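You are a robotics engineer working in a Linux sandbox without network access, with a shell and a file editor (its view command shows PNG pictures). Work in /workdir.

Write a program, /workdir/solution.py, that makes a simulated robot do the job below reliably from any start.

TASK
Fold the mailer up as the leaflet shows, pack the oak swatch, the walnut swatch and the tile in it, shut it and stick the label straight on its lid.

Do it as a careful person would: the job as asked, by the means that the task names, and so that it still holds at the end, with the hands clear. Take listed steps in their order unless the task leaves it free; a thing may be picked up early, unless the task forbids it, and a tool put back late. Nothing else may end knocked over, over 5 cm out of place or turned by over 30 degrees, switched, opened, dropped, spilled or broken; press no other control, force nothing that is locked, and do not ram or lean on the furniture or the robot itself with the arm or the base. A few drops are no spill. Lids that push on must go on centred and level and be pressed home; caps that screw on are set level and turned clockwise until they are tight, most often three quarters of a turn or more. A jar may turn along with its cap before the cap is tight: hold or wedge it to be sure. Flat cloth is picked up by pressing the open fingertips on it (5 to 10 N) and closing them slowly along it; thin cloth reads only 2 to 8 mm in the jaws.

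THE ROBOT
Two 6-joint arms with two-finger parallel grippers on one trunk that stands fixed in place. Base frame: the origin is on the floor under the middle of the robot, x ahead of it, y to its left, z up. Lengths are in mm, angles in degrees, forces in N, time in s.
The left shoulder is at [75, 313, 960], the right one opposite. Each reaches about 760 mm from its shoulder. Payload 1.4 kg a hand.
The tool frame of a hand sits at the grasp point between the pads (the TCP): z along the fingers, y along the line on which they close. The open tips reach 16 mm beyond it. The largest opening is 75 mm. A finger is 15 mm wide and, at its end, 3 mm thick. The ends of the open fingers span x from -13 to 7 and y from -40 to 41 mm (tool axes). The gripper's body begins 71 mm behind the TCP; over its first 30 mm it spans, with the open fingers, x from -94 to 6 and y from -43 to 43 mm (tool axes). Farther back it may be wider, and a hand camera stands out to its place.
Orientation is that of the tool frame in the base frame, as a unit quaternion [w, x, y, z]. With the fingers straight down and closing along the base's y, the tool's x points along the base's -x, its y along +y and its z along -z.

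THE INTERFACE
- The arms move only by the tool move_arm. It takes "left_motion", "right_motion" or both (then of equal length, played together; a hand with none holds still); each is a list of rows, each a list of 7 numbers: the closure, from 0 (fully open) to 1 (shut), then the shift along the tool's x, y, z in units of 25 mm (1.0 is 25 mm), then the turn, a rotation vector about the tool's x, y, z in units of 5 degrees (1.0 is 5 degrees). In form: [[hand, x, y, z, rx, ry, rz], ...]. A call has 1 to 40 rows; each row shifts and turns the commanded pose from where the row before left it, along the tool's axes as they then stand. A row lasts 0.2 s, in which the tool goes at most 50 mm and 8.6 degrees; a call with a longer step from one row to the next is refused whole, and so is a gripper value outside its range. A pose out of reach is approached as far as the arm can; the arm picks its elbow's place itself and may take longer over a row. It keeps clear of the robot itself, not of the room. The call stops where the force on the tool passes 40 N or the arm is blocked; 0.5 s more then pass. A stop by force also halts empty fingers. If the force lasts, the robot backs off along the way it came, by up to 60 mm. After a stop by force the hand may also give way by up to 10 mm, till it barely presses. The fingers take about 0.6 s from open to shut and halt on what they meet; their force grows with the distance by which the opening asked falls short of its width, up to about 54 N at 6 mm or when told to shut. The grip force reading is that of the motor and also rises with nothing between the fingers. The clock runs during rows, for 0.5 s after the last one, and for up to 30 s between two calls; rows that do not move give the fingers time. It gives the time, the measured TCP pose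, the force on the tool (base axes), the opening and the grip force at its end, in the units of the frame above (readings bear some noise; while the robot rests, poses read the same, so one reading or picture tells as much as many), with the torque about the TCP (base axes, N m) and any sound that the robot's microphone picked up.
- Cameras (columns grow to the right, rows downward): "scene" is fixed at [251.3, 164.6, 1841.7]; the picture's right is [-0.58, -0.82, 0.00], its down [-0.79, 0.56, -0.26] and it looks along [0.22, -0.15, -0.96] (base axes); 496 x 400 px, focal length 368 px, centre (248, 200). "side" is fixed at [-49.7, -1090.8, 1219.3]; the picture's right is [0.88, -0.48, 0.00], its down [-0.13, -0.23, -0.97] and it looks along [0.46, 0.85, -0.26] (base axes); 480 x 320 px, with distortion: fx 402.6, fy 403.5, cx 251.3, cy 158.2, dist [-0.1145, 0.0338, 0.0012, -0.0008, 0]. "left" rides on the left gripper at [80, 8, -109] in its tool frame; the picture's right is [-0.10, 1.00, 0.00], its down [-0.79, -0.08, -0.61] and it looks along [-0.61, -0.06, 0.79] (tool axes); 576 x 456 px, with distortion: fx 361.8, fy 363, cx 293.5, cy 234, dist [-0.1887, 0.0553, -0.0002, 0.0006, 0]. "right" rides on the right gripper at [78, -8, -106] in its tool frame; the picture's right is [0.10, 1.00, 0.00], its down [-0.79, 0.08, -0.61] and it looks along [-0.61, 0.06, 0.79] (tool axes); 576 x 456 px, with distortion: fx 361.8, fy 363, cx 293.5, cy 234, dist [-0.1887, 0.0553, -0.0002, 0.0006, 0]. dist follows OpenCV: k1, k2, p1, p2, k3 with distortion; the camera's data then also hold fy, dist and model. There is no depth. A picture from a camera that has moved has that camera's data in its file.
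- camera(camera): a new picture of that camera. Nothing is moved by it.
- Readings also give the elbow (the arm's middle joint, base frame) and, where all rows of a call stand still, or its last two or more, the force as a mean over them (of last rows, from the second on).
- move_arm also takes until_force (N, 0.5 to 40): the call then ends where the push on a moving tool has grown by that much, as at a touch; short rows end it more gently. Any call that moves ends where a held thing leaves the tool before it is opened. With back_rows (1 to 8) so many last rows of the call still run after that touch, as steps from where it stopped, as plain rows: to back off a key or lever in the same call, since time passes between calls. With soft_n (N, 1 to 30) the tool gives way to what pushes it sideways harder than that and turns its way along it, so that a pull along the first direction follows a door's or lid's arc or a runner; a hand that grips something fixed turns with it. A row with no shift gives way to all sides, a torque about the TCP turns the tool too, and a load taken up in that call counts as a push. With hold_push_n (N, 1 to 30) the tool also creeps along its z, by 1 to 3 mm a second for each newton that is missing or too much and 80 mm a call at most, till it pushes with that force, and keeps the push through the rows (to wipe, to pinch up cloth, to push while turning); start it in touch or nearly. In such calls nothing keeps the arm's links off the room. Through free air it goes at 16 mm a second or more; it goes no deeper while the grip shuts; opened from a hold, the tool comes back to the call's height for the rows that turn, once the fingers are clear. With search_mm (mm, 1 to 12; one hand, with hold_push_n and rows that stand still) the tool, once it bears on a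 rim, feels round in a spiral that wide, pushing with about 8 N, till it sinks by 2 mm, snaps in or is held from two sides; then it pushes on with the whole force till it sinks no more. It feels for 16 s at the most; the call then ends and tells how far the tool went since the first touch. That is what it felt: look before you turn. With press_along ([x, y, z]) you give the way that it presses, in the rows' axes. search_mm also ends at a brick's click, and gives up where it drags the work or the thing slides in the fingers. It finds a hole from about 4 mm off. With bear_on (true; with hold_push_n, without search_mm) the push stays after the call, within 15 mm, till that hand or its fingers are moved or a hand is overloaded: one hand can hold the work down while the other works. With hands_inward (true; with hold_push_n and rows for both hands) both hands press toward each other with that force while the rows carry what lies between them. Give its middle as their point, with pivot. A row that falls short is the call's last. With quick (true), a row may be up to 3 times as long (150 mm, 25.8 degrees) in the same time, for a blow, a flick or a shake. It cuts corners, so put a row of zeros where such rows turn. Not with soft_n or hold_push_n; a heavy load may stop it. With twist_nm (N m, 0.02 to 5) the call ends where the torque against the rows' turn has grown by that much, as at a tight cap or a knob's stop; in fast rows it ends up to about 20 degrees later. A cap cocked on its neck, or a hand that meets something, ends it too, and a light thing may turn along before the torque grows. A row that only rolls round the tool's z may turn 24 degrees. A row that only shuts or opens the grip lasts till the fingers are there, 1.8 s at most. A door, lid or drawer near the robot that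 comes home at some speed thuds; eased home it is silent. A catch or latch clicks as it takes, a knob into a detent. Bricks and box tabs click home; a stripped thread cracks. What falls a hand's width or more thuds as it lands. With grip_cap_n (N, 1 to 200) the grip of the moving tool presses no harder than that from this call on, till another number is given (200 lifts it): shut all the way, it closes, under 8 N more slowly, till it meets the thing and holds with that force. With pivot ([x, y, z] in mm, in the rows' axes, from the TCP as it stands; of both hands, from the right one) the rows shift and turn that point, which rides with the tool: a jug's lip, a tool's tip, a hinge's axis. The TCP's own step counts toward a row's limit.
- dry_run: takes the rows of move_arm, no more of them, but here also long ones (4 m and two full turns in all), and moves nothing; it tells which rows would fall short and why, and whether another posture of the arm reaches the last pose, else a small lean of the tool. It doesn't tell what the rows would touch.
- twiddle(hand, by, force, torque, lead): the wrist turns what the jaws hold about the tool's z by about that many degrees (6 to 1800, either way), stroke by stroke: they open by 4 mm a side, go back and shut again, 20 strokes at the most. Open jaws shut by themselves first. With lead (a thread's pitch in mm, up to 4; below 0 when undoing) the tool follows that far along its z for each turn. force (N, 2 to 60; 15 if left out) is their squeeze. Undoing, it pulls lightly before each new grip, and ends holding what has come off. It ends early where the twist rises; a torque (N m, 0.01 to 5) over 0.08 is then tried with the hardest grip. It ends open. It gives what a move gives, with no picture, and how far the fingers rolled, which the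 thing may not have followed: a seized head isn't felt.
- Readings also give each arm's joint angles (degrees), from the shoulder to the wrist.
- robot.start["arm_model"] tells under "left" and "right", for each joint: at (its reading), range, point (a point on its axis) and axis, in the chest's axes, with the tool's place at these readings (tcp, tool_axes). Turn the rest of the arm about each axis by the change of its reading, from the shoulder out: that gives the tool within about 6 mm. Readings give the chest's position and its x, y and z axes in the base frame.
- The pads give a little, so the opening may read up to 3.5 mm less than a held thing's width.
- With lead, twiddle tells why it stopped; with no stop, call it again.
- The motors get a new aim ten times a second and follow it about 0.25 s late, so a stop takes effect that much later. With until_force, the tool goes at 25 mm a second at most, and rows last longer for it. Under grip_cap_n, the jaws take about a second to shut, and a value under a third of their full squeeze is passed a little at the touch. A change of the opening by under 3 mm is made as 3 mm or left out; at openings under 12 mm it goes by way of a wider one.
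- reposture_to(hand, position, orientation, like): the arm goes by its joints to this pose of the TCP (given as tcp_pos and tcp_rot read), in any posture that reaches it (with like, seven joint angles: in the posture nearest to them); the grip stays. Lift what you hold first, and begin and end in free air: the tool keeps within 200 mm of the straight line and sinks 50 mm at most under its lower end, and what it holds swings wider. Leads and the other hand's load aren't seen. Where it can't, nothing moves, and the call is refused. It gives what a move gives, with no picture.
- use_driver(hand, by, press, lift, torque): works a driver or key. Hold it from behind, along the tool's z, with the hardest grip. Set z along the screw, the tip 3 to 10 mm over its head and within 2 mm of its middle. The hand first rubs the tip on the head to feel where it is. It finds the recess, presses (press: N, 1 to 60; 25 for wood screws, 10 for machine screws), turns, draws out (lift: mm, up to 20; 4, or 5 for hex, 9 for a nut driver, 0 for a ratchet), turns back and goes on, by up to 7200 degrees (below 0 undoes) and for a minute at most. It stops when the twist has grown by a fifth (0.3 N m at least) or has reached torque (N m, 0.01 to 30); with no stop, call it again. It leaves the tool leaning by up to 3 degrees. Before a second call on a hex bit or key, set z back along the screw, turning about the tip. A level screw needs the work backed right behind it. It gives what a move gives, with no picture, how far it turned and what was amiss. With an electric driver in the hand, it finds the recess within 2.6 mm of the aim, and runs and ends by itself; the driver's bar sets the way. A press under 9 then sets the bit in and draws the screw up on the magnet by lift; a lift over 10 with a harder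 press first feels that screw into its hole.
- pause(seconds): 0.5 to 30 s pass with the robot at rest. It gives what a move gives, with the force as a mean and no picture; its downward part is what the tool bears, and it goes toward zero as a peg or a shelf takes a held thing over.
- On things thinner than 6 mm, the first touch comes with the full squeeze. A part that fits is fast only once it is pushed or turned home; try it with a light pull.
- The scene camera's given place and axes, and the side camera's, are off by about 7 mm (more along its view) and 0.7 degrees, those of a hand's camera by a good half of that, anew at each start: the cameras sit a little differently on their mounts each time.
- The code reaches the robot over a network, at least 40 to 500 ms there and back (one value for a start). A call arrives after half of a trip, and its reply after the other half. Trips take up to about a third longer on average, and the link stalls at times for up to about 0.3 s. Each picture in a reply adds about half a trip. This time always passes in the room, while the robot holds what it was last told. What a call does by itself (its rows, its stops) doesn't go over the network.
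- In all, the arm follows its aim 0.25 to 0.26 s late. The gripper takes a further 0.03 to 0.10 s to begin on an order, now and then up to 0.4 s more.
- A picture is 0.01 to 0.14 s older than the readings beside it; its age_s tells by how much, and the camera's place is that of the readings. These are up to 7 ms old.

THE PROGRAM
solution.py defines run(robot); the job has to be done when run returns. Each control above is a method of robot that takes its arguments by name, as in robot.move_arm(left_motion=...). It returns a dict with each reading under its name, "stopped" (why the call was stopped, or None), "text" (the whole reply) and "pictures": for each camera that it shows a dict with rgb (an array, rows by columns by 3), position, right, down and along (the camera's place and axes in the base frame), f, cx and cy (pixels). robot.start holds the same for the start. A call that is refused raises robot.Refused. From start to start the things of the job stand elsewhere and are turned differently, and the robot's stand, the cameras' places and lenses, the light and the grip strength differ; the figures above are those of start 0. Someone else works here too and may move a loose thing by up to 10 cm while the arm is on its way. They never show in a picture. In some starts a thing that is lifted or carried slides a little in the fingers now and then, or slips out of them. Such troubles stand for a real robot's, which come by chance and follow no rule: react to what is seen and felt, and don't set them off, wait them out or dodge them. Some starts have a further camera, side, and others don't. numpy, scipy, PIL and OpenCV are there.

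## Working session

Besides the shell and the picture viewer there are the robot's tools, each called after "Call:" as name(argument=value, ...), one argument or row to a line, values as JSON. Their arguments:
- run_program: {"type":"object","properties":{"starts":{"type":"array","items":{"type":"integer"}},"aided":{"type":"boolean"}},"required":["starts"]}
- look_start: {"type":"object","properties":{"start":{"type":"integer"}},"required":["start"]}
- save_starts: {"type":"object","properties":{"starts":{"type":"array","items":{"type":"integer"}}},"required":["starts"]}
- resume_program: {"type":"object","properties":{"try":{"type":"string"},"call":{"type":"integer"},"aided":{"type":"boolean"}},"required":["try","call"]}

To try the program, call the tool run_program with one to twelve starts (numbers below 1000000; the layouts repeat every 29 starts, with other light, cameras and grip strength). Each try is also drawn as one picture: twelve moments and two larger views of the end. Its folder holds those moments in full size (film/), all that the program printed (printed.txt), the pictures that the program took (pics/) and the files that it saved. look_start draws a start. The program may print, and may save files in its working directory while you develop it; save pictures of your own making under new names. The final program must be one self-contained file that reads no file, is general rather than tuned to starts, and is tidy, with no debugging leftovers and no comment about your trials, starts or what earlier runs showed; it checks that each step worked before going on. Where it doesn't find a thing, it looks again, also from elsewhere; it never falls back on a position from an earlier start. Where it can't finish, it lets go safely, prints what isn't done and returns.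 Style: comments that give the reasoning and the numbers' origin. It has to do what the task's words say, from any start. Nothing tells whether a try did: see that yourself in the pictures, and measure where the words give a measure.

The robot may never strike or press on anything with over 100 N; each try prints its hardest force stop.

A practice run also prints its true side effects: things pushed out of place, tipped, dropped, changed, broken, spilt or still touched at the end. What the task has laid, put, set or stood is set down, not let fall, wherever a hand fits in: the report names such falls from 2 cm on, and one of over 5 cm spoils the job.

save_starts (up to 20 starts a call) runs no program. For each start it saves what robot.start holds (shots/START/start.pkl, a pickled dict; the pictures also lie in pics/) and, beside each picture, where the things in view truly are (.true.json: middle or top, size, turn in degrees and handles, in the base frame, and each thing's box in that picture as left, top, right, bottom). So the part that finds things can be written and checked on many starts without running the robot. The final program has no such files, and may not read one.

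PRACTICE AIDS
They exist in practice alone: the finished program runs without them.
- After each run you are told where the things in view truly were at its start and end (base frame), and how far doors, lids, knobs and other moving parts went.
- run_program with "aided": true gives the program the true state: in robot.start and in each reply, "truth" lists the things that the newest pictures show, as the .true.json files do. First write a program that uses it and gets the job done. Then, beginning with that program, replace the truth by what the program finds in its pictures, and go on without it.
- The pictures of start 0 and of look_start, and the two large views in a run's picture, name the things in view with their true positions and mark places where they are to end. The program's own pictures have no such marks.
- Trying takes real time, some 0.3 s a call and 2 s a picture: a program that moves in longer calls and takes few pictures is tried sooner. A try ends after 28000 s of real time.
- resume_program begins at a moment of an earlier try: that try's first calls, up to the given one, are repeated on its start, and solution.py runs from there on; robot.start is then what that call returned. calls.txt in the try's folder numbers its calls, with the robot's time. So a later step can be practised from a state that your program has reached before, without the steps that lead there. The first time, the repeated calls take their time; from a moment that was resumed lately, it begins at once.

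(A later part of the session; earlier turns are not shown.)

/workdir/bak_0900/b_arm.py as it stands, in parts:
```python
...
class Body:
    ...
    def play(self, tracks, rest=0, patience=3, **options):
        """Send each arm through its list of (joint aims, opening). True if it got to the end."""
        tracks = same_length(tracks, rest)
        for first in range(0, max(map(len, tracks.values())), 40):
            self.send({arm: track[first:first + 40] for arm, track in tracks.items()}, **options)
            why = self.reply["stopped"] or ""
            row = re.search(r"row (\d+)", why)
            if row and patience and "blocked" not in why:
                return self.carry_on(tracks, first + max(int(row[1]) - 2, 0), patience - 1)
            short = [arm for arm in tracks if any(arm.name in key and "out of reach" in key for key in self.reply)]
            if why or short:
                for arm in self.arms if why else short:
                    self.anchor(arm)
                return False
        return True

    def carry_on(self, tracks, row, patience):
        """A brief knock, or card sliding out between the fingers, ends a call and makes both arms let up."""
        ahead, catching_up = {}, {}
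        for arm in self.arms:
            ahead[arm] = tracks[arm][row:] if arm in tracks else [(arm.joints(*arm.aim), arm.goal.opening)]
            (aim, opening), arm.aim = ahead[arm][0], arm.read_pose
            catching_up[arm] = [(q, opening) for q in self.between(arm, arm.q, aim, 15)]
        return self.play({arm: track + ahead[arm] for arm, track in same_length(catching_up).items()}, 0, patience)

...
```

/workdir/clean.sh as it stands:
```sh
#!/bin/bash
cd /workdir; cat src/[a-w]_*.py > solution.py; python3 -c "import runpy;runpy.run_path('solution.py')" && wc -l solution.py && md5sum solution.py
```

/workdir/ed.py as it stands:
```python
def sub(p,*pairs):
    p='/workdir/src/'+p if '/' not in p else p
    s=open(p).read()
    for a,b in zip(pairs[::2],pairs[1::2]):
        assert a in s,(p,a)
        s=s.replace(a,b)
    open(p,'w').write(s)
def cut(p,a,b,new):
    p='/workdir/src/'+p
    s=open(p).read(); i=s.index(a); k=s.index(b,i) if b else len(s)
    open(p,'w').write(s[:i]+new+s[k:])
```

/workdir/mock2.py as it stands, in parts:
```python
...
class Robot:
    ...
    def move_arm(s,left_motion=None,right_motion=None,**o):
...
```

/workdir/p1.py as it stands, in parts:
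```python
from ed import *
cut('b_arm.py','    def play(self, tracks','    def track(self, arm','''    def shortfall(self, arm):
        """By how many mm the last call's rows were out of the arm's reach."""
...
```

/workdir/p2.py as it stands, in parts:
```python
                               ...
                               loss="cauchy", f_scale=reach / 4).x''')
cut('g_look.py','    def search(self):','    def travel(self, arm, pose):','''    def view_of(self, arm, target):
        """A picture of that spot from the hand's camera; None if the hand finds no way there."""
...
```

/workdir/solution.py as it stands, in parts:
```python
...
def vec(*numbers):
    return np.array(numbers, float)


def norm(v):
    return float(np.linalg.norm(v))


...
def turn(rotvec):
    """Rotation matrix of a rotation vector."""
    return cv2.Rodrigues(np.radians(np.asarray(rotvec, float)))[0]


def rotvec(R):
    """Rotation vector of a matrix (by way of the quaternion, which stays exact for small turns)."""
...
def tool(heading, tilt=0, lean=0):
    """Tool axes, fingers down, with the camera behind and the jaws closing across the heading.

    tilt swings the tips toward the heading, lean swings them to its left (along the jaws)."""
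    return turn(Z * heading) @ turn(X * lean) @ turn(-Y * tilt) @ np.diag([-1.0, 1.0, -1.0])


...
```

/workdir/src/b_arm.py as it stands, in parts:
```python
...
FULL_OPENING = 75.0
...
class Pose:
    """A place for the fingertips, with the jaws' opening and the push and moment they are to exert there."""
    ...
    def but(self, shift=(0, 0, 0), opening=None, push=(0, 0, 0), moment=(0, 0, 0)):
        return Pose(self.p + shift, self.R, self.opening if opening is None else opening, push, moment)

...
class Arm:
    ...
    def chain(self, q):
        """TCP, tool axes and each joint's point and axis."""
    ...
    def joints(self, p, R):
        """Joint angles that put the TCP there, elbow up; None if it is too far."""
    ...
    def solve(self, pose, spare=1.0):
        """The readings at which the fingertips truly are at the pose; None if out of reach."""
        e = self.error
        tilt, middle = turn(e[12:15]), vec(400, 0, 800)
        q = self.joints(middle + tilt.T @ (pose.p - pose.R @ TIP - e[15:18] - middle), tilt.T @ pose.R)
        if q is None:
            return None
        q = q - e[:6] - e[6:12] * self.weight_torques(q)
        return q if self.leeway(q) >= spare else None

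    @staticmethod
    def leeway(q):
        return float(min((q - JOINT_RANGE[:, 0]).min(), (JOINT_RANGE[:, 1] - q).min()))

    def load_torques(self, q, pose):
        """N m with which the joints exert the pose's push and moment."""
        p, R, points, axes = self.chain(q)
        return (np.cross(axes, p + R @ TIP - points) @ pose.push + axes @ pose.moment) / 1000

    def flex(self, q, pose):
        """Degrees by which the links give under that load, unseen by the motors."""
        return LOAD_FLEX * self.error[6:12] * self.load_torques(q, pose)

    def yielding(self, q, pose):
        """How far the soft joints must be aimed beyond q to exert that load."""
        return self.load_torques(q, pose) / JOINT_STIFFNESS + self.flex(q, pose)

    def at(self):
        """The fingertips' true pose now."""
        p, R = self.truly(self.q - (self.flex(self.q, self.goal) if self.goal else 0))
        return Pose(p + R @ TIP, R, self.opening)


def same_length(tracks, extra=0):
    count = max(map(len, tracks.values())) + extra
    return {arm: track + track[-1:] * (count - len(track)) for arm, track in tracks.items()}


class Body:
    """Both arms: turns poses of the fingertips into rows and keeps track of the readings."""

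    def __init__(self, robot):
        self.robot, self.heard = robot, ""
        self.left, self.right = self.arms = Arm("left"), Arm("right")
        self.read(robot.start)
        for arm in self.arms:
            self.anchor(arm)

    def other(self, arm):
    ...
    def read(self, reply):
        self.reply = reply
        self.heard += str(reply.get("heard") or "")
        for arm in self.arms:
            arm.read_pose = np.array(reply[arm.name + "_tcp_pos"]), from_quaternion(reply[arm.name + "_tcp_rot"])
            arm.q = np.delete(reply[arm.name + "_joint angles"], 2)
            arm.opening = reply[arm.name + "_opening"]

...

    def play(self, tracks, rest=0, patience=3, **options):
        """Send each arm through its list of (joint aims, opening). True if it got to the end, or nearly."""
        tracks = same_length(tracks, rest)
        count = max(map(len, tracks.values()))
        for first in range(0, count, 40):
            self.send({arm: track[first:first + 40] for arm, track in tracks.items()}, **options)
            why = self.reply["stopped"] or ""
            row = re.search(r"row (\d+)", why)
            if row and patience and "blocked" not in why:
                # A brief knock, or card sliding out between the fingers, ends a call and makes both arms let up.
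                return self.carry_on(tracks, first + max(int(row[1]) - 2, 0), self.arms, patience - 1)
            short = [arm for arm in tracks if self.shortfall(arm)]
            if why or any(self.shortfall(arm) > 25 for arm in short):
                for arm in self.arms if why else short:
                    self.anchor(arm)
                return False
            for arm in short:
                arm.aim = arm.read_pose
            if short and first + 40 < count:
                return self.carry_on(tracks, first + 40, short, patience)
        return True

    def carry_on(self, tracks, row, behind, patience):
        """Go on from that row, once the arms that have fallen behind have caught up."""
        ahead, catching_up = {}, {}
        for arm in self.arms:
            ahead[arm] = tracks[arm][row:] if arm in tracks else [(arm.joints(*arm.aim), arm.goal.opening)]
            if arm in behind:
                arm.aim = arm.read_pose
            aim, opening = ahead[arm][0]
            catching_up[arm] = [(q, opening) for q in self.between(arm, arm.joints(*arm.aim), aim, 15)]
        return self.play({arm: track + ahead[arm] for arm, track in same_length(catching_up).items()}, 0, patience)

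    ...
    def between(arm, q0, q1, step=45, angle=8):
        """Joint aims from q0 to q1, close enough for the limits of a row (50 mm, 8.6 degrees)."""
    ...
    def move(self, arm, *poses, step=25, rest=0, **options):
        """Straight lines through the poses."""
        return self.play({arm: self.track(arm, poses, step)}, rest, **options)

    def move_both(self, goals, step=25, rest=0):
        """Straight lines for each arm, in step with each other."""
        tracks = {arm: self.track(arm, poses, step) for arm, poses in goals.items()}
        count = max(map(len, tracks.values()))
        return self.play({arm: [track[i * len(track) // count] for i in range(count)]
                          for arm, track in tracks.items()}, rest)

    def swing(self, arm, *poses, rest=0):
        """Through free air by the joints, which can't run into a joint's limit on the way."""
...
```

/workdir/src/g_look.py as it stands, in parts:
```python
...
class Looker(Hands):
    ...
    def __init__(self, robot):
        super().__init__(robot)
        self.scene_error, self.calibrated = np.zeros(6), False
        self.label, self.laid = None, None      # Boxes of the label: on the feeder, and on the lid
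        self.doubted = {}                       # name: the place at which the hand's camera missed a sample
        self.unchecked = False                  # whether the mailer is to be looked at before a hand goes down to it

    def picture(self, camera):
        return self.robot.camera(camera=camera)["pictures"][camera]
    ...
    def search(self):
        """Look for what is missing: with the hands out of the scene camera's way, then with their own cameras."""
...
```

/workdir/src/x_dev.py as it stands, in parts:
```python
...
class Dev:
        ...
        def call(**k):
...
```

```bash
cd /workdir && python3 - <<'E'
from ed import *
cut('b_arm.py','    @staticmethod\n    def anchor(arm):','    def play(self','''    @staticmethod
    def halt(arm):
        """Give up the goal for the place where the hand stands."""
        opening, arm.goal = arm.goal.opening if arm.goal else arm.opening, None
        arm.goal, arm.trim = arm.at().but(opening=opening), np.zeros(6)

    def anchor(self, arm):
        """Rows count from the last commanded pose; after a stop, or in free air, that is where the hand stands."""
        arm.aim = arm.read_pose
        self.halt(arm)

    def send(self, tracks, **options):
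        """One call. Returns by how many mm its last row was out of reach."""
        aims, motions = {}, {}
        for arm, track in tracks.items():
            aims[arm] = [arm.aim] + [arm.chain(q)[:2] for q, _ in track]
            motions[arm.name + "_motion"] = [
                [float(np.clip(1 - opening / FULL_OPENING, 0, 1)),
                 *(R0.T @ (p1 - p0) / 25).tolist(), *(rotvec(R0.T @ R1) / 5).tolist()]
                for (p0, R0), (p1, R1), (_, opening) in zip(aims[arm], aims[arm][1:], track)]
        self.read(self.robot.move_arm(**motions, **options))
        # A row that falls short is the last for both arms. Their aims stay where they got to, and so does any push.
        short = {arm: told for arm in tracks if (told := self.shortfall(arm))}
        last = min((int(row) for row, _, _ in short.values()), default=max(map(len, tracks.values())))
        for arm in tracks:
            (p0, R0), (p1, R1) = aims[arm][last - 1:last + 1]
            back = rotvec(R1.T @ R0)
            undone = min(sum(short[arm][1:]) / max(norm(p0 - p1) + norm(back), .1), 1) if arm in short else 0
            arm.aim = p1 + undone * (p0 - p1), R1 @ turn(undone * back)
        return max((mm + .1 for _, mm, _ in short.values()), default=0)

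    def shortfall(self, arm):
        """The row of the last call that was out of the arm's reach, and by how many mm and degrees."""
        said = " ".join(str(text) for key, text in self.reply.items() if arm.name in key and "out of reach" in key)
        told = re.search(r"row (\\d+):.*short by ([\\d.]+) mm and ([\\d.]+)", said)
        return told and [float(number) for number in told.groups()]

''')
sub('b_arm.py','''            self.send({arm: track[first:first + 40] for arm, track in tracks.items()}, **options)
''','''            short = self.send({arm: track[first:first + 40] for arm, track in tracks.items()}, **options)
''','''first + max(int(row[1]) - 2, 0), self.arms, patience - 1)
            short = [arm for arm in tracks if self.shortfall(arm)]
            if why or any(self.shortfall(arm) > 25 for arm in short):
                for arm in self.arms if why else short:
                    self.anchor(arm)
                return False
            for arm in short:
                arm.aim = arm.read_pose
            if short and first + 40 < count:
                return self.carry_on(tracks, first + 40, short, patience)
''','''first + max(int(row[1]) - 2, 0), patience - 1)
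            if why:
                for arm in self.arms:
                    self.anchor(arm)
                return False
            if short > 25:
                for arm in tracks:
                    self.halt(arm)
                return False
            if short and first + 40 < count:
                return self.carry_on(tracks, first + 40, patience)
''','def carry_on(self, tracks, row, behind, patience):','def carry_on(self, tracks, row, patience):',
'            if arm in behind:\n','            if self.reply["stopped"]:\n')
sub('g_look.py','''        self.unchecked = False
        for arm in self.body.arms:
            self.body.anchor(arm)''','''        self.unchecked = False
        for arm in self.body.arms:
            self.body.halt(arm)''')
E
./clean.sh; diff good_103.py solution.py; awk 'length>120' solution.py | wc -l; cp solution.py cand.py
cat > diag_tail.py <<'E'

def run(robot):
    b = Body(robot); L, R = b.arms
    def say(tag, ok=None):
        print(tag, ok, *['%s at %s off-goal %s' % (a.name, np.round(a.at().p), np.round(a.at().p - a.goal.p)) for a in b.arms], b.reply['right_ft_force'], b.reply['stopped'], [v for k, v in b.reply.items() if 'reach' in k])
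    b.move(L, L.goal.but(opening=45), rest=4); b.move(L, L.goal.but(Z * 120), rest=2)
    b.move(R, R.goal.but(Z * 60), rest=1)
    up = Pose(vec(450, -250, 800), tool(0, 5), 0)
    say('free', b.swing(R, up.but(Z * 80), up, rest=3))
    down = up.but(Z * -62)
    say('press', b.move(R, down, down.but(push=-Z * 18), step=6, rest=2))
    q = R.joints(*R.aim)
    say('roll', b.play({R: [(q + vec(0, 0, 0, 0, 0, 8 * i), 0) for i in range(1, 25)]}))
    say('lifted', b.move(R, up, step=10, rest=3))
    say('lifted', b.swing(R, up.but(Z * 100), rest=3))
    home = {a: a.goal.but() for a in b.arms}
    qs = [(R.solve(R.goal.but(vec(-17, 17, 0) * i), spare=-30), 0) for i in range(1, 21)]
    qs = [x for x in qs if x[0] is not None]
    tr = [(a, 0) for q0, q1 in zip([R.joints(*R.aim)] + [x[0] for x in qs], [x[0] for x in qs]) for a in b.between(R, q0, q1)][:38]
    ql = [(L.solve(L.goal.but(vec(0, 4, 0) * i), spare=-30), 45) for i in range(1, len(tr) + 1)]
    say('both', b.play({R: tr, L: ql}))
    say('back', b.move_both({a: [home[a]] for a in b.arms}, rest=3))
E
cat cand.py diag_tail.py > solution.py
```

```text
2951 solution.py
c93c51184eb9b3cf585111e3e087b9bd  solution.py
264,265c264,265
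<     def anchor(arm):
<         """Rows count from the last commanded pose; after a stop that is where the hand stands."""
---
>     def halt(arm):
>         """Give up the goal for the place where the hand stands."""
267c267,272
<         arm.aim, arm.goal, arm.trim = arm.read_pose, arm.at().but(opening=opening), np.zeros(6)
---
>         arm.goal, arm.trim = arm.at().but(opening=opening), np.zeros(6)
> 
>     def anchor(self, arm):
>         """Rows count from the last commanded pose; after a stop, or in free air, that is where the hand stands."""
>         arm.aim = arm.read_pose
>         self.halt(arm)
270c275,276
<         motions = {}
---
>         """One call. Returns by how many mm its last row was out of reach."""
>         aims, motions = {}, {}
272,277c278,282
<             rows = motions[arm.name + "_motion"] = []
<             for q, opening in track:
<                 (p0, R0), (p1, R1) = arm.aim, arm.chain(q)[:2]
<                 closure = float(np.clip(1 - opening / FULL_OPENING, 0, 1))
<                 rows.append([closure, *(R0.T @ (p1 - p0) / 25).tolist(), *(rotvec(R0.T @ R1) / 5).tolist()])
<                 arm.aim = p1, R1
---
>             aims[arm] = [arm.aim] + [arm.chain(q)[:2] for q, _ in track]
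>             motions[arm.name + "_motion"] = [
>                 [float(np.clip(1 - opening / FULL_OPENING, 0, 1)),
>                  *(R0.T @ (p1 - p0) / 25).tolist(), *(rotvec(R0.T @ R1) / 5).tolist()]
>                 for (p0, R0), (p1, R1), (_, opening) in zip(aims[arm], aims[arm][1:], track)]
278a284,292
>         # A row that falls short is the last for both arms. Their aims stay where they got to, and so does any push.
>         short = {arm: told for arm in tracks if (told := self.shortfall(arm))}
>         last = min((int(row) for row, _, _ in short.values()), default=max(map(len, tracks.values())))
>         for arm in tracks:
>             (p0, R0), (p1, R1) = aims[arm][last - 1:last + 1]
>             back = rotvec(R1.T @ R0)
>             undone = min(sum(short[arm][1:]) / max(norm(p0 - p1) + norm(back), .1), 1) if arm in short else 0
>             arm.aim = p1 + undone * (p0 - p1), R1 @ turn(undone * back)
>         return max((mm + .1 for _, mm, _ in short.values()), default=0)
281c295
<         """By how many mm the last call's rows were out of the arm's reach."""
---
>         """The row of the last call that was out of the arm's reach, and by how many mm and degrees."""
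283c297,298
<         return max(map(float, re.findall(r"short by ([\d.]+) mm", said)), default=np.inf) + .1 if said else 0
---
>         told = re.search(r"row (\d+):.*short by ([\d.]+) mm and ([\d.]+)", said)
>         return told and [float(number) for number in told.groups()]
290c305
<             self.send({arm: track[first:first + 40] for arm, track in tracks.items()}, **options)
---
>             short = self.send({arm: track[first:first + 40] for arm, track in tracks.items()}, **options)
295,298c310,312
<                 return self.carry_on(tracks, first + max(int(row[1]) - 2, 0), self.arms, patience - 1)
<             short = [arm for arm in tracks if self.shortfall(arm)]
<             if why or any(self.shortfall(arm) > 25 for arm in short):
<                 for arm in self.arms if why else short:
---
>                 return self.carry_on(tracks, first + max(int(row[1]) - 2, 0), patience - 1)
>             if why:
>                 for arm in self.arms:
301,302c315,318
<             for arm in short:
<                 arm.aim = arm.read_pose
---
>             if short > 25:
>                 for arm in tracks:
>                     self.halt(arm)
>                 return False
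304c320
<                 return self.carry_on(tracks, first + 40, short, patience)
---
>                 return self.carry_on(tracks, first + 40, patience)
307c323
<     def carry_on(self, tracks, row, behind, patience):
---
>     def carry_on(self, tracks, row, patience):
312c328
<             if arm in behind:
---
>             if self.reply["stopped"]:
1820c1836
<             self.body.anchor(arm)
---
>             self.body.halt(arm)
0
```

Call:
resume_program(
  try="104_start3023",
  call=459,
)

```text
start 3023: the program ran to its end; ended at 948 s after 10 calls; force stops 0; side effects: fs box left side is still touched; fs box left inner is still touched; fs box left roll is still touched; picture: runs/109_start3023/film.png
truly, at the start (base frame, mm): mailer middle [376.0, -58.0, 741.0], turned -121.0 degrees; oak swatch middle [353.0, 210.0, 748.0], turned 81.0 degrees; mailer inside top [379.0, -60.0, 743.0], turned -121.0 degrees; walnut swatch middle [332.0, 355.0, 748.0], turned -31.0 degrees; tile middle [530.0, 293.0, 748.0], turned 12.0 degrees; label middle [475.0, -475.0, 815.0], turned -83.0 degrees; mailer left front ear middle [361.0, 85.0, 741.0], turned to -0.0 degrees (shut 90.0, open 0.0); mailer left inner wall middle [476.0, 108.0, 741.0], turned to 0.0 degrees (shut 90.0, open 0.0); mailer left wall top middle [458.0, 79.0, 741.0], turned to 0.0 degrees (shut 90.0, open 0.0); mailer left outer wall middle [440.0, 49.0, 741.0], turned to -0.0 degrees (shut 90.0, open 0.0); mailer front wall middle [301.0, -13.0, 741.0], turned to 0.0 degrees (shut 90.0, open 0.0); mailer left back ear middle [509.0, -4.0, 741.0], turned to 0.0 degrees (shut 90.0, open 0.0); mailer right inner wall middle [276.0, -224.0, 741.0], turned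 to 0.0 degrees (shut 90.0, open 0.0); label feeder middle [523.0, -469.0, 777.0], turned -83.0 degrees; mailer right wall top middle [293.0, -195.0, 741.0], turned to 0.0 degrees (shut 90.0, open 0.0); mailer back wall middle [451.0, -104.0, 741.0], turned to -0.0 degrees (shut 90.0, open 0.0)
truly, at the end (base frame, mm): mailer middle [288.0, 76.0, 857.0], turned -89.0 degrees; oak swatch middle [347.0, 465.0, 748.0], turned -150.0 degrees; mailer inside top [292.0, 77.0, 855.0], turned -89.0 degrees; walnut swatch middle [454.0, 468.0, 748.0], turned 22.0 degrees; tile middle [574.0, 382.0, 748.0], turned 9.0 degrees; label middle [475.0, -475.0, 815.0], turned -83.0 degrees; mailer left outer wall middle [309.0, 162.0, 902.0], turned to 88.7 degrees (shut 90.0, open 0.0); mailer left inner wall middle [318.0, 139.0, 905.0], turned to 104.2 degrees (shut 90.0, open 0.0); mailer left front ear middle [286.0, 153.0, 923.0], turned to 89.4 degrees (shut 90.0, open 0.0); mailer left wall top middle [333.0, 155.0, 925.0], turned to 39.8 degrees (shut 90.0, open 0.0); mailer front wall middle [269.0, 61.0, 918.0], turned to 87.3 degrees (shut 90.0, open 0.0); mailer back wall middle [355.0, 83.0, 835.0], turned to 77.2 degrees (shut 90.0, open 0.0); mailer left lid wing middle [432.0, 186.0, 860.0], turned to -1.4 degrees (shut 90.0, open 0.0); mailer lid middle [434.0, 84.0, 835.0], turned to -49.7 degrees (shut 90.0, open 0.0); mailer right front ear middle [288.0, -22.0, 879.0], turned to 89.8 degrees (shut 90.0, open 0.0); mailer right back ear middle [341.0, -12.0, 832.0], turned to 85.2 degrees (shut 90.0, open 0.0)
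truly, parts that move: mailer left front ear turns from 90 (shut) to 0 (open) degrees: -0 at the start, -0 to 89.9 on the way, 89.4 at the end; mailer left inner wall turns from 90 (shut) to 0 (open) degrees: 0 at the start, 0 to 119.4 on the way, 104.2 at the end; mailer left wall top turns from 90 (shut) to 0 (open) degrees: 0 at the start, 0 to 60.3 on the way, 39.8 at the end; mailer left outer wall turns from 90 (shut) to 0 (open) degrees: -0 at the start, -0 to 90.4 on the way, 88.7 at the end; mailer front wall turns from 90 (shut) to 0 (open) degrees: 0 at the start, 0 to 87.3 on the way, 87.3 at the end; mailer left back ear turns from 90 (shut) to 0 (open) degrees: 0 at the start, 0 to 0 on the way, 0 at the end; mailer right inner wall turns from 90 (shut) to 0 (open) degrees: 0 at the start, 0 to 0 on the way, 0 at the end; mailer right wall top turns from 90 (shut) to 0 (open) degrees: 0 at the start, 0 to 1 on the way, 1 at the end
free True left at [295. 149. 875.] off-goal [-19.  15.  -6.] right at [ 452. -251.  809.] off-goal [ 2. -1.  9.] [1.1, 0.6, 0.2] None []
press True left at [295. 149. 875.] off-goal [-19.  15.  -6.] right at [ 451. -252.  742.] off-goal [ 1. -2.  4.] [2.5, -0.1, 17.0] None []
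roll True left at [295. 149. 875.] off-goal [-19.  15.  -6.] right at [ 444. -240.  743.] off-goal [-6. 10.  5.] [-5.8, -6.7, 25.3] None ['row 15 (row 15: joint 6 at its end (1 is at the shoulder); short by 5.0 mm and 8.0 degrees)']
lifted True left at [295. 149. 875.] off-goal [-19.  15.  -6.] right at [ 450. -254.  804.] off-goal [-0. -4.  4.] [-2.8, -0.4, -0.1] None []
lifted True left at [295. 149. 875.] off-goal [-19.  15.  -6.] right at [ 449. -255.  902.] off-goal [-1. -5.  2.] [-0.2, -0.8, -0.5] None []
both True left at [299. 230. 884.] off-goal [-16.  96.   4.] right at [105.  78. 903.] off-goal [-345.  328.    3.] [0.0, -4.2, -1.9] None []
back True left at [297. 152. 878.] off-goal [-18.  18.  -2.] right at [ 451. -255.  905.] off-goal [ 1. -5.  5.] [-2.3, -0.7, -1.0] None []
```

```bash
cd /workdir && ./clean.sh && cmp solution.py cand.py && tail -3 solution.py
```

```text
2951 solution.py
c93c51184eb9b3cf585111e3e087b9bd  solution.py
                job.withdraw()
                job.go_looking()
        print("Not done:", "; ".join(step.name for step in job.lacking()) if job.mailer else "all of it")
```

Call:
run_program(
  starts=[3052,3055,3057,3036,3035,3041,3030,3043,3046,3048],
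)

```text
start 3052: the program ran to its end; ended at 2352 s after 910 calls; force stops 3, the hardest at 40 N; side effects: none; picture: runs/110_start3052/film.png
truly, at the start (base frame, mm): mailer middle [376.0, -58.0, 741.0], turned -121.0 degrees; oak swatch middle [353.0, 210.0, 748.0], turned 81.0 degrees; mailer inside top [379.0, -60.0, 743.0], turned -121.0 degrees; walnut swatch middle [332.0, 355.0, 748.0], turned -31.0 degrees; tile middle [530.0, 293.0, 748.0], turned 12.0 degrees; label middle [475.0, -475.0, 815.0], turned -83.0 degrees; mailer left front ear middle [361.0, 85.0, 741.0], turned to -0.0 degrees (shut 90.0, open 0.0); mailer left inner wall middle [476.0, 108.0, 741.0], turned to 0.0 degrees (shut 90.0, open 0.0); mailer left wall top middle [458.0, 79.0, 741.0], turned to 0.0 degrees (shut 90.0, open 0.0); mailer right front ear middle [242.0, -112.0, 741.0], turned to -0.0 degrees (shut 90.0, open 0.0); mailer left outer wall middle [440.0, 49.0, 741.0], turned to -0.0 degrees (shut 90.0, open 0.0); mailer right outer wall middle [311.0, -165.0, 741.0], turned to -0.0 degrees (shut 90.0, open 0.0); mailer right wall top middle [293.0, -195.0, 741.0], turned to 0.0 degrees (shut 90.0, open 0.0); mailer front wall middle [301.0, -13.0, 741.0], turned to 0.0 degrees (shut 90.0, open 0.0); mailer right inner wall middle [276.0, -224.0, 741.0], turned to 0.0 degrees (shut 90.0, open 0.0); mailer right back ear middle [391.0, -201.0, 741.0], turned to 0.0 degrees (shut 90.0, open 0.0)
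truly, at the end (base frame, mm): mailer middle [406.0, 23.0, 741.0], turned -88.0 degrees; oak swatch middle [406.0, 75.0, 751.0], turned -178.0 degrees; mailer inside top [410.0, 23.0, 743.0], turned -88.0 degrees; walnut swatch middle [416.0, -22.0, 751.0], turned 1.0 degrees; tile middle [408.0, 25.0, 751.0], turned 1.0 degrees; label middle [406.0, 4.0, 804.0], turned -88.0 degrees; mailer left wall top middle [403.0, 113.0, 804.0], turned to 90.7 degrees (shut 90.0, open 0.0); mailer left front ear middle [371.0, 112.0, 772.0], turned to 89.5 degrees (shut 90.0, open 0.0); mailer left outer wall middle [402.0, 116.0, 773.0], turned to 89.6 degrees (shut 90.0, open 0.0); mailer right wall top middle [409.0, -67.0, 805.0], turned to 87.6 degrees (shut 90.0, open 0.0); mailer left lid wing middle [404.0, 103.0, 779.0], turned to 93.6 degrees (shut 90.0, open 0.0); mailer left inner wall middle [403.0, 109.0, 773.0], turned to 88.6 degrees (shut 90.0, open 0.0); mailer left back ear middle [433.0, 114.0, 771.0], turned to 89.5 degrees (shut 90.0, open 0.0); mailer right front ear middle [377.0, -69.0, 772.0], turned to 89.5 degrees (shut 90.0, open 0.0); mailer right outer wall middle [409.0, -71.0, 773.0], turned to 89.6 degrees (shut 90.0, open 0.0); mailer right inner wall middle [409.0, -64.0, 774.0], turned to 91.8 degrees (shut 90.0, open 0.0)
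truly, parts that move: mailer left front ear turns from 90 (shut) to 0 (open) degrees: -0 at the start, -27.9 to 149.1 on the way, 89.5 at the end; mailer left inner wall turns from 90 (shut) to 0 (open) degrees: 0 at the start, 0 to 101.5 on the way, 88.6 at the end; mailer left wall top turns from 90 (shut) to 0 (open) degrees: 0 at the start, -0.4 to 99.4 on the way, 90.7 at the end; mailer right front ear turns from 90 (shut) to 0 (open) degrees: -0 at the start, -27.9 to 147.9 on the way, 89.5 at the end; mailer left outer wall turns from 90 (shut) to 0 (open) degrees: -0 at the start, -2.4 to 90.4 on the way, 89.6 at the end; mailer right outer wall turns from 90 (shut) to 0 (open) degrees: -0 at the start, -4.1 to 90.4 on the way, 89.6 at the end; mailer right wall top turns from 90 (shut) to 0 (open) degrees: 0 at the start, -0.3 to 99.5 on the way, 87.6 at the end; mailer front wall turns from 90 (shut) to 0 (open) degrees: 0 at the start, 0 to 147 on the way, 89.3 at the end
The mailer is packed, shut and labelled.

start 3055: the program ran to its end; ended at 2088 s after 937 calls; force stops 2, the hardest at 40 N; side effects: none; picture: runs/110_start3055/film.png
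truly, at the start (base frame, mm): mailer middle [475.0, -44.0, 741.0], turned -124.0 degrees; oak swatch middle [687.0, 201.0, 748.0], turned 2.0 degrees; mailer inside top [478.0, -47.0, 743.0], turned -124.0 degrees; walnut swatch middle [526.0, 241.0, 748.0], turned 177.0 degrees; tile middle [435.0, 189.0, 748.0], turned -83.0 degrees; label middle [541.0, -441.0, 815.0], turned -106.0 degrees; mailer right front ear middle [339.0, -92.0, 741.0], turned to -0.0 degrees (shut 90.0, open 0.0); mailer right wall top middle [386.0, -177.0, 741.0], turned to 0.0 degrees (shut 90.0, open 0.0); mailer right inner wall middle [367.0, -206.0, 741.0], turned to 0.0 degrees (shut 90.0, open 0.0); mailer right outer wall middle [405.0, -148.0, 741.0], turned to -0.0 degrees (shut 90.0, open 0.0); mailer front wall middle [402.0, 4.0, 741.0], turned to 0.0 degrees (shut 90.0, open 0.0); mailer right back ear middle [483.0, -188.0, 741.0], turned to 0.0 degrees (shut 90.0, open 0.0); mailer back wall middle [548.0, -93.0, 741.0], turned to -0.0 degrees (shut 90.0, open 0.0); mailer right lid wing middle [562.0, -229.0, 741.0], turned to 0.0 degrees (shut 90.0, open 0.0); mailer left front ear middle [466.0, 99.0, 741.0], turned to -0.0 degrees (shut 90.0, open 0.0); mailer left outer wall middle [544.0, 60.0, 741.0], turned to -0.0 degrees (shut 90.0, open 0.0)
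truly, at the end (base frame, mm): mailer middle [401.0, 20.0, 741.0], turned -87.0 degrees; oak swatch middle [398.0, 70.0, 751.0], turned 1.0 degrees; mailer inside top [405.0, 20.0, 743.0], turned -87.0 degrees; walnut swatch middle [399.0, -22.0, 751.0], turned -180.0 degrees; tile middle [397.0, 23.0, 751.0], turned 0.0 degrees; label middle [400.0, 2.0, 804.0], turned -87.0 degrees; mailer left wall top middle [397.0, 110.0, 805.0], turned to 86.3 degrees (shut 90.0, open 0.0); mailer left front ear middle [365.0, 108.0, 772.0], turned to 89.5 degrees (shut 90.0, open 0.0); mailer left outer wall middle [396.0, 113.0, 773.0], turned to 89.6 degrees (shut 90.0, open 0.0); mailer left lid wing middle [398.0, 100.0, 779.0], turned to 92.8 degrees (shut 90.0, open 0.0); mailer left inner wall middle [397.0, 106.0, 774.0], turned to 93.0 degrees (shut 90.0, open 0.0); mailer right wall top middle [406.0, -70.0, 805.0], turned to 87.9 degrees (shut 90.0, open 0.0); mailer left back ear middle [427.0, 111.0, 771.0], turned to 89.5 degrees (shut 90.0, open 0.0); mailer right front ear middle [374.0, -72.0, 772.0], turned to 89.5 degrees (shut 90.0, open 0.0); mailer right outer wall middle [406.0, -74.0, 773.0], turned to 89.6 degrees (shut 90.0, open 0.0); mailer right inner wall middle [406.0, -67.0, 774.0], turned to 91.5 degrees (shut 90.0, open 0.0)
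truly, parts that move: mailer right front ear turns from 90 (shut) to 0 (open) degrees: -0 at the start, -25.2 to 147.8 on the way, 89.5 at the end; mailer right wall top turns from 90 (shut) to 0 (open) degrees: 0 at the start, -0.4 to 99.6 on the way, 87.9 at the end; mailer right inner wall turns from 90 (shut) to 0 (open) degrees: 0 at the start, 0 to 108.4 on the way, 91.5 at the end; mailer right outer wall turns from 90 (shut) to 0 (open) degrees: -0 at the start, -4.8 to 90.4 on the way, 89.6 at the end; mailer front wall turns from 90 (shut) to 0 (open) degrees: 0 at the start, 0 to 145.5 on the way, 89.3 at the end; mailer right back ear turns from 90 (shut) to 0 (open) degrees: 0 at the start, -10 to 148.2 on the way, 89.5 at the end; mailer back wall turns from 90 (shut) to 0 (open) degrees: -0 at the start, -0.1 to 143.9 on the way, 91.1 at the end; mailer right lid wing turns from 90 (shut) to 0 (open) degrees: 0 at the start, -2.3 to 156.2 on the way, 92.5 at the end
The mailer is packed, shut and labelled.

start 3057: the program ran to its end; ended at 2231 s after 872 calls; force stops 0; side effects: none; picture: runs/110_start3057/film.png
truly, at the start (base frame, mm): mailer middle [493.0, 40.0, 741.0], turned 1.0 degrees; oak swatch middle [464.0, 446.0, 748.0], turned -60.0 degrees; mailer inside top [493.0, 44.0, 743.0], turned 1.0 degrees; walnut swatch middle [648.0, 288.0, 748.0], turned 157.0 degrees; tile middle [624.0, 455.0, 748.0], turned -147.0 degrees; label middle [414.0, -345.0, 815.0], turned -112.0 degrees; mailer left inner wall middle [299.0, 37.0, 741.0], turned to -0.0 degrees (shut 90.0, open 0.0); mailer left wall top middle [334.0, 37.0, 741.0], turned to -0.0 degrees (shut 90.0, open 0.0); mailer left front ear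 middle [380.0, -49.0, 741.0], turned to -0.0 degrees (shut 90.0, open 0.0); mailer left outer wall middle [368.0, 38.0, 741.0], turned to -0.0 degrees (shut 90.0, open 0.0); mailer left back ear middle [377.0, 125.0, 741.0], turned to 0.0 degrees (shut 90.0, open 0.0); mailer front wall middle [495.0, -48.0, 741.0], turned to 0.0 degrees (shut 90.0, open 0.0); mailer back wall middle [492.0, 128.0, 741.0], turned to -0.0 degrees (shut 90.0, open 0.0); mailer left lid wing middle [386.0, 213.0, 741.0], turned to 0.0 degrees (shut 90.0, open 0.0); mailer right front ear middle [610.0, -45.0, 741.0], turned to -0.0 degrees (shut 90.0, open 0.0); mailer lid middle [491.0, 214.0, 741.0], turned to -0.0 degrees (shut 90.0, open 0.0)
truly, at the end (base frame, mm): mailer middle [376.0, 21.0, 741.0], turned -86.0 degrees; oak swatch middle [373.0, 68.0, 751.0], turned 4.0 degrees; mailer inside top [380.0, 22.0, 743.0], turned -86.0 degrees; walnut swatch middle [385.0, -28.0, 751.0], turned -176.0 degrees; tile middle [382.0, 18.0, 751.0], turned -177.0 degrees; label middle [375.0, 0.0, 804.0], turned -85.0 degrees; mailer left wall top middle [369.0, 111.0, 805.0], turned to 89.9 degrees (shut 90.0, open 0.0); mailer left outer wall middle [369.0, 115.0, 773.0], turned to 89.6 degrees (shut 90.0, open 0.0); label feeder middle [458.0, -363.0, 777.0], turned -111.0 degrees; mailer left front ear middle [337.0, 109.0, 772.0], turned to 89.5 degrees (shut 90.0, open 0.0); mailer left lid wing middle [371.0, 102.0, 779.0], turned to 93.3 degrees (shut 90.0, open 0.0); mailer left inner wall middle [369.0, 108.0, 774.0], turned to 89.5 degrees (shut 90.0, open 0.0); mailer left back ear middle [400.0, 114.0, 771.0], turned to 89.5 degrees (shut 90.0, open 0.0); mailer right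 wall top middle [383.0, -69.0, 805.0], turned to 90.1 degrees (shut 90.0, open 0.0); mailer right front ear middle [351.0, -71.0, 772.0], turned to 89.5 degrees (shut 90.0, open 0.0); mailer right outer wall middle [383.0, -72.0, 773.0], turned to 89.6 degrees (shut 90.0, open 0.0)
truly, parts that move: mailer left inner wall turns from 90 (shut) to 0 (open) degrees: -0 at the start, -0 to 109.5 on the way, 89.5 at the end; mailer left wall top turns from 90 (shut) to 0 (open) degrees: -0 at the start, -0.4 to 99.1 on the way, 89.9 at the end; mailer left front ear turns from 90 (shut) to 0 (open) degrees: -0 at the start, -23 to 148.6 on the way, 89.5 at the end; mailer left outer wall turns from 90 (shut) to 0 (open) degrees: -0 at the start, -5.4 to 90.4 on the way, 89.6 at the end; mailer left back ear turns from 90 (shut) to 0 (open) degrees: 0 at the start, -24.5 to 149.6 on the way, 89.5 at the end; mailer front wall turns from 90 (shut) to 0 (open) degrees: 0 at the start, 0 to 144.7 on the way, 89.3 at the end; mailer back wall turns from 90 (shut) to 0 (open) degrees: -0 at the start, -0.1 to 145.3 on the way, 91.1 at the end; mailer left lid wing turns from 90 (shut) to 0 (open) degrees: 0 at the start, -1.7 to 157.4 on the way, 93.3 at the end
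Trying to pack the tile: the tile has been moved.
Trying to push the samples together: no free way for the left hand.
Trying to push the samples together: no free way for the left hand.
The mailer is packed, shut and labelled.

start 3036: the program ran to its end; ended at 1995 s after 858 calls; force stops 2, the hardest at 40 N; side effects: none; picture: runs/110_start3036/film.png
truly, at the start (base frame, mm): mailer middle [401.0, -29.0, 741.0], turned -94.0 degrees; oak swatch middle [449.0, 415.0, 748.0], turned 103.0 degrees; mailer inside top [405.0, -29.0, 743.0], turned -94.0 degrees; walnut swatch middle [531.0, 188.0, 748.0], turned 163.0 degrees; tile middle [554.0, 315.0, 748.0], turned 1.0 degrees; label middle [597.0, -406.0, 815.0], turned -77.0 degrees; mailer front wall middle [314.0, -23.0, 741.0], turned to -0.0 degrees (shut 90.0, open 0.0); mailer right front ear middle [307.0, -137.0, 741.0], turned to -0.0 degrees (shut 90.0, open 0.0); mailer right outer wall middle [393.0, -153.0, 741.0], turned to -0.0 degrees (shut 90.0, open 0.0); mailer left front ear middle [323.0, 92.0, 741.0], turned to -0.0 degrees (shut 90.0, open 0.0); mailer right wall top middle [390.0, -188.0, 741.0], turned to 0.0 degrees (shut 90.0, open 0.0); mailer right inner wall middle [388.0, -222.0, 741.0], turned to 0.0 degrees (shut 90.0, open 0.0); mailer left outer wall middle [410.0, 96.0, 741.0], turned to -0.0 degrees (shut 90.0, open 0.0); mailer back wall middle [489.0, -35.0, 741.0], turned to -0.0 degrees (shut 90.0, open 0.0); mailer right back ear middle [480.0, -149.0, 741.0], turned to 0.0 degrees (shut 90.0, open 0.0); mailer left wall top middle [412.0, 131.0, 741.0], turned to 0.0 degrees (shut 90.0, open 0.0)
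truly, at the end (base frame, mm): mailer middle [402.0, 13.0, 741.0], turned -88.0 degrees; oak swatch middle [401.0, 61.0, 751.0], turned 0.0 degrees; mailer inside top [406.0, 13.0, 743.0], turned -88.0 degrees; walnut swatch middle [407.0, -31.0, 751.0], turned 177.0 degrees; tile middle [412.0, 14.0, 751.0], turned -3.0 degrees; label middle [400.0, -4.0, 804.0], turned -88.0 degrees; mailer left wall top middle [399.0, 103.0, 804.0], turned to 90.9 degrees (shut 90.0, open 0.0); mailer right wall top middle [405.0, -77.0, 804.0], turned to 90.5 degrees (shut 90.0, open 0.0); mailer left front ear middle [367.0, 102.0, 772.0], turned to 89.5 degrees (shut 90.0, open 0.0); mailer left outer wall middle [399.0, 106.0, 773.0], turned to 89.6 degrees (shut 90.0, open 0.0); mailer left lid wing middle [400.0, 94.0, 779.0], turned to 93.5 degrees (shut 90.0, open 0.0); mailer left inner wall middle [399.0, 99.0, 773.0], turned to 88.5 degrees (shut 90.0, open 0.0); mailer left back ear middle [430.0, 104.0, 771.0], turned to 89.5 degrees (shut 90.0, open 0.0); mailer right front ear middle [373.0, -78.0, 772.0], turned to 89.5 degrees (shut 90.0, open 0.0); mailer right outer wall middle [405.0, -81.0, 773.0], turned to 89.6 degrees (shut 90.0, open 0.0); mailer right lid wing middle [406.0, -68.0, 779.0], turned to 92.9 degrees (shut 90.0, open 0.0)
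truly, parts that move: mailer front wall turns from 90 (shut) to 0 (open) degrees: -0 at the start, -0 to 145.5 on the way, 89.3 at the end; mailer right front ear turns from 90 (shut) to 0 (open) degrees: -0 at the start, -25 to 149.5 on the way, 89.5 at the end; mailer right outer wall turns from 90 (shut) to 0 (open) degrees: -0 at the start, -6.7 to 90.4 on the way, 89.6 at the end; mailer left front ear turns from 90 (shut) to 0 (open) degrees: -0 at the start, -25 to 149.3 on the way, 89.5 at the end; mailer right wall top turns from 90 (shut) to 0 (open) degrees: 0 at the start, -0.4 to 99.6 on the way, 90.5 at the end; mailer right inner wall turns from 90 (shut) to 0 (open) degrees: 0 at the start, -0.1 to 106 on the way, 88.9 at the end; mailer left outer wall turns from 90 (shut) to 0 (open) degrees: -0 at the start, -8.8 to 90.4 on the way, 89.6 at the end; mailer back wall turns from 90 (shut) to 0 (open) degrees: -0 at the start, -0.1 to 144.4 on the way, 91.1 at the end
Trying to pack the tile: the tile has been moved.
The mailer is packed, shut and labelled.

start 3035: the program ran to its end; ended at 2059 s after 889 calls; force stops 1, the hardest at 40 N; side effects: none; picture: runs/110_start3035/film.png
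truly, at the start (base frame, mm): mailer middle [522.0, -180.0, 741.0], turned 116.0 degrees; oak swatch middle [438.0, 378.0, 748.0], turned 52.0 degrees; mailer inside top [518.0, -182.0, 743.0], turned 116.0 degrees; walnut swatch middle [510.0, 253.0, 748.0], turned 30.0 degrees; tile middle [693.0, 138.0, 748.0], turned 113.0 degrees; label middle [461.0, -503.0, 815.0], turned -106.0 degrees; label feeder middle [507.0, -516.0, 777.0], turned -106.0 degrees; mailer left lid wing middle [412.0, -352.0, 741.0], turned to 0.0 degrees (shut 90.0, open 0.0); mailer tuck flap middle [291.0, -294.0, 741.0], turned to -0.0 degrees (shut 90.0, open 0.0); mailer left back ear middle [495.0, -321.0, 741.0], turned to 0.0 degrees (shut 90.0, open 0.0); mailer lid middle [365.0, -257.0, 741.0], turned to -0.0 degrees (shut 90.0, open 0.0); mailer back wall middle [442.0, -219.0, 741.0], turned to -0.0 degrees (shut 90.0, open 0.0); mailer left inner wall middle [608.0, -354.0, 741.0], turned to 0.0 degrees (shut 90.0, open 0.0); mailer left wall top middle [592.0, -323.0, 741.0], turned to 0.0 degrees (shut 90.0, open 0.0); mailer left outer wall middle [577.0, -292.0, 741.0], turned to -0.0 degrees (shut 90.0, open 0.0); mailer right lid wing middle [318.0, -163.0, 741.0], turned to 0.0 degrees (shut 90.0, open 0.0)
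truly, at the end (base frame, mm): mailer middle [409.0, 5.0, 741.0], turned -90.0 degrees; oak swatch middle [408.0, 52.0, 751.0], turned -5.0 degrees; mailer inside top [413.0, 5.0, 743.0], turned -90.0 degrees; walnut swatch middle [400.0, -45.0, 751.0], turned -1.0 degrees; tile middle [406.0, 1.0, 751.0], turned 179.0 degrees; label middle [406.0, -14.0, 804.0], turned -89.0 degrees; mailer right wall top middle [409.0, -85.0, 805.0], turned to 90.3 degrees (shut 90.0, open 0.0); mailer left wall top middle [409.0, 95.0, 805.0], turned to 84.3 degrees (shut 90.0, open 0.0); mailer right front ear middle [377.0, -85.0, 772.0], turned to 89.5 degrees (shut 90.0, open 0.0); mailer left front ear middle [377.0, 95.0, 772.0], turned to 89.5 degrees (shut 90.0, open 0.0); mailer right outer wall middle [409.0, -89.0, 773.0], turned to 89.6 degrees (shut 90.0, open 0.0); mailer left outer wall middle [409.0, 98.0, 773.0], turned to 89.6 degrees (shut 90.0, open 0.0); mailer right lid wing middle [410.0, -77.0, 779.0], turned to 91.6 degrees (shut 90.0, open 0.0); mailer right inner wall middle [409.0, -82.0, 773.0], turned to 89.0 degrees (shut 90.0, open 0.0); mailer left inner wall middle [409.0, 91.0, 774.0], turned to 95.0 degrees (shut 90.0, open 0.0); mailer left lid wing middle [410.0, 85.0, 779.0], turned to 94.5 degrees (shut 90.0, open 0.0)
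truly, parts that move: mailer left lid wing turns from 90 (shut) to 0 (open) degrees: 0 at the start, -2.1 to 159 on the way, 94.5 at the end; mailer tuck flap turns from 90 (shut) to 0 (open) degrees: -0 at the start, -0 to 140.6 on the way, 88.3 at the end; mailer left back ear turns from 90 (shut) to 0 (open) degrees: 0 at the start, -23.1 to 148.6 on the way, 89.5 at the end; mailer lid turns from 90 (shut) to 0 (open) degrees: -0 at the start, -84.6 to 91.4 on the way, 91.3 at the end; mailer back wall turns from 90 (shut) to 0 (open) degrees: -0 at the start, -0.1 to 144.8 on the way, 91.1 at the end; mailer left inner wall turns from 90 (shut) to 0 (open) degrees: 0 at the start, 0 to 109.6 on the way, 95 at the end; mailer left wall top turns from 90 (shut) to 0 (open) degrees: 0 at the start, -0.4 to 98.9 on the way, 84.3 at the end; mailer left outer wall turns from 90 (shut) to 0 (open) degrees: -0 at the start, -6.1 to 90.4 on the way, 89.6 at the end
Trying to pack the tile: the tile slipped out of the fingers.
The mailer is packed, shut and labelled.

start 3041: the program ran to its end; ended at 1998 s after 899 calls; force stops 1, the hardest at 40 N; side effects: none; picture: runs/110_start3041/film.png
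truly, at the start (base frame, mm): mailer middle [403.0, 66.0, 741.0], turned -112.0 degrees; oak swatch middle [319.0, 370.0, 748.0], turned 15.0 degrees; mailer inside top [407.0, 64.0, 743.0], turned -112.0 degrees; walnut swatch middle [493.0, 365.0, 748.0], turned -89.0 degrees; tile middle [608.0, 337.0, 748.0], turned 166.0 degrees; label middle [382.0, -307.0, 815.0], turned -120.0 degrees; mailer right front ear middle [280.0, -8.0, 741.0], turned to -0.0 degrees (shut 90.0, open 0.0); mailer right outer wall middle [356.0, -50.0, 741.0], turned to -0.0 degrees (shut 90.0, open 0.0); mailer right wall top middle [343.0, -82.0, 741.0], turned to 0.0 degrees (shut 90.0, open 0.0); mailer right inner wall middle [330.0, -114.0, 741.0], turned to 0.0 degrees (shut 90.0, open 0.0); mailer front wall middle [322.0, 99.0, 741.0], turned to 0.0 degrees (shut 90.0, open 0.0); mailer left front ear middle [367.0, 205.0, 741.0], turned to -0.0 degrees (shut 90.0, open 0.0); mailer right back ear middle [440.0, -73.0, 741.0], turned to 0.0 degrees (shut 90.0, open 0.0); mailer back wall middle [485.0, 33.0, 741.0], turned to -0.0 degrees (shut 90.0, open 0.0); mailer left outer wall middle [451.0, 182.0, 741.0], turned to -0.0 degrees (shut 90.0, open 0.0); mailer left wall top middle [464.0, 214.0, 741.0], turned to 0.0 degrees (shut 90.0, open 0.0)
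truly, at the end (base frame, mm): mailer middle [391.0, 18.0, 741.0], turned -90.0 degrees; oak swatch middle [395.0, 69.0, 751.0], turned 0.0 degrees; mailer inside top [395.0, 18.0, 743.0], turned -90.0 degrees; walnut swatch middle [392.0, -29.0, 751.0], turned 179.0 degrees; tile middle [394.0, 20.0, 751.0], turned -179.0 degrees; label middle [400.0, -8.0, 804.0], turned -92.0 degrees; label feeder middle [424.0, -331.0, 777.0], turned -120.0 degrees; mailer left wall top middle [391.0, 108.0, 805.0], turned to 86.4 degrees (shut 90.0, open 0.0); mailer right wall top middle [390.0, -72.0, 805.0], turned to 83.8 degrees (shut 90.0, open 0.0); mailer left front ear middle [359.0, 108.0, 772.0], turned to 89.5 degrees (shut 90.0, open 0.0); mailer left outer wall middle [391.0, 111.0, 773.0], turned to 89.6 degrees (shut 90.0, open 0.0); mailer left lid wing middle [392.0, 99.0, 779.0], turned to 92.8 degrees (shut 90.0, open 0.0); mailer left inner wall middle [391.0, 104.0, 774.0], turned to 93.0 degrees (shut 90.0, open 0.0); mailer left back ear middle [422.0, 108.0, 771.0], turned to 89.5 degrees (shut 90.0, open 0.0); mailer right front ear middle [358.0, -72.0, 772.0], turned to 89.5 degrees (shut 90.0, open 0.0); mailer right outer wall middle [390.0, -76.0, 773.0], turned to 89.6 degrees (shut 90.0, open 0.0)
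truly, parts that move: mailer right front ear turns from 90 (shut) to 0 (open) degrees: -0 at the start, -21 to 149.4 on the way, 89.5 at the end; mailer right outer wall turns from 90 (shut) to 0 (open) degrees: -0 at the start, -7.9 to 90.4 on the way, 89.6 at the end; mailer right wall top turns from 90 (shut) to 0 (open) degrees: 0 at the start, -0.4 to 99.3 on the way, 83.8 at the end; mailer right inner wall turns from 90 (shut) to 0 (open) degrees: 0 at the start, 0 to 109.8 on the way, 95.5 at the end; mailer front wall turns from 90 (shut) to 0 (open) degrees: 0 at the start, 0 to 144 on the way, 89.3 at the end; mailer left front ear turns from 90 (shut) to 0 (open) degrees: -0 at the start, -21 to 147.6 on the way, 89.5 at the end; mailer right back ear turns from 90 (shut) to 0 (open) degrees: 0 at the start, -12.5 to 148.1 on the way, 89.5 at the end; mailer back wall turns from 90 (shut) to 0 (open) degrees: -0 at the start, -0.3 to 145.8 on the way, 91.1 at the end
The mailer is packed, shut and labelled.

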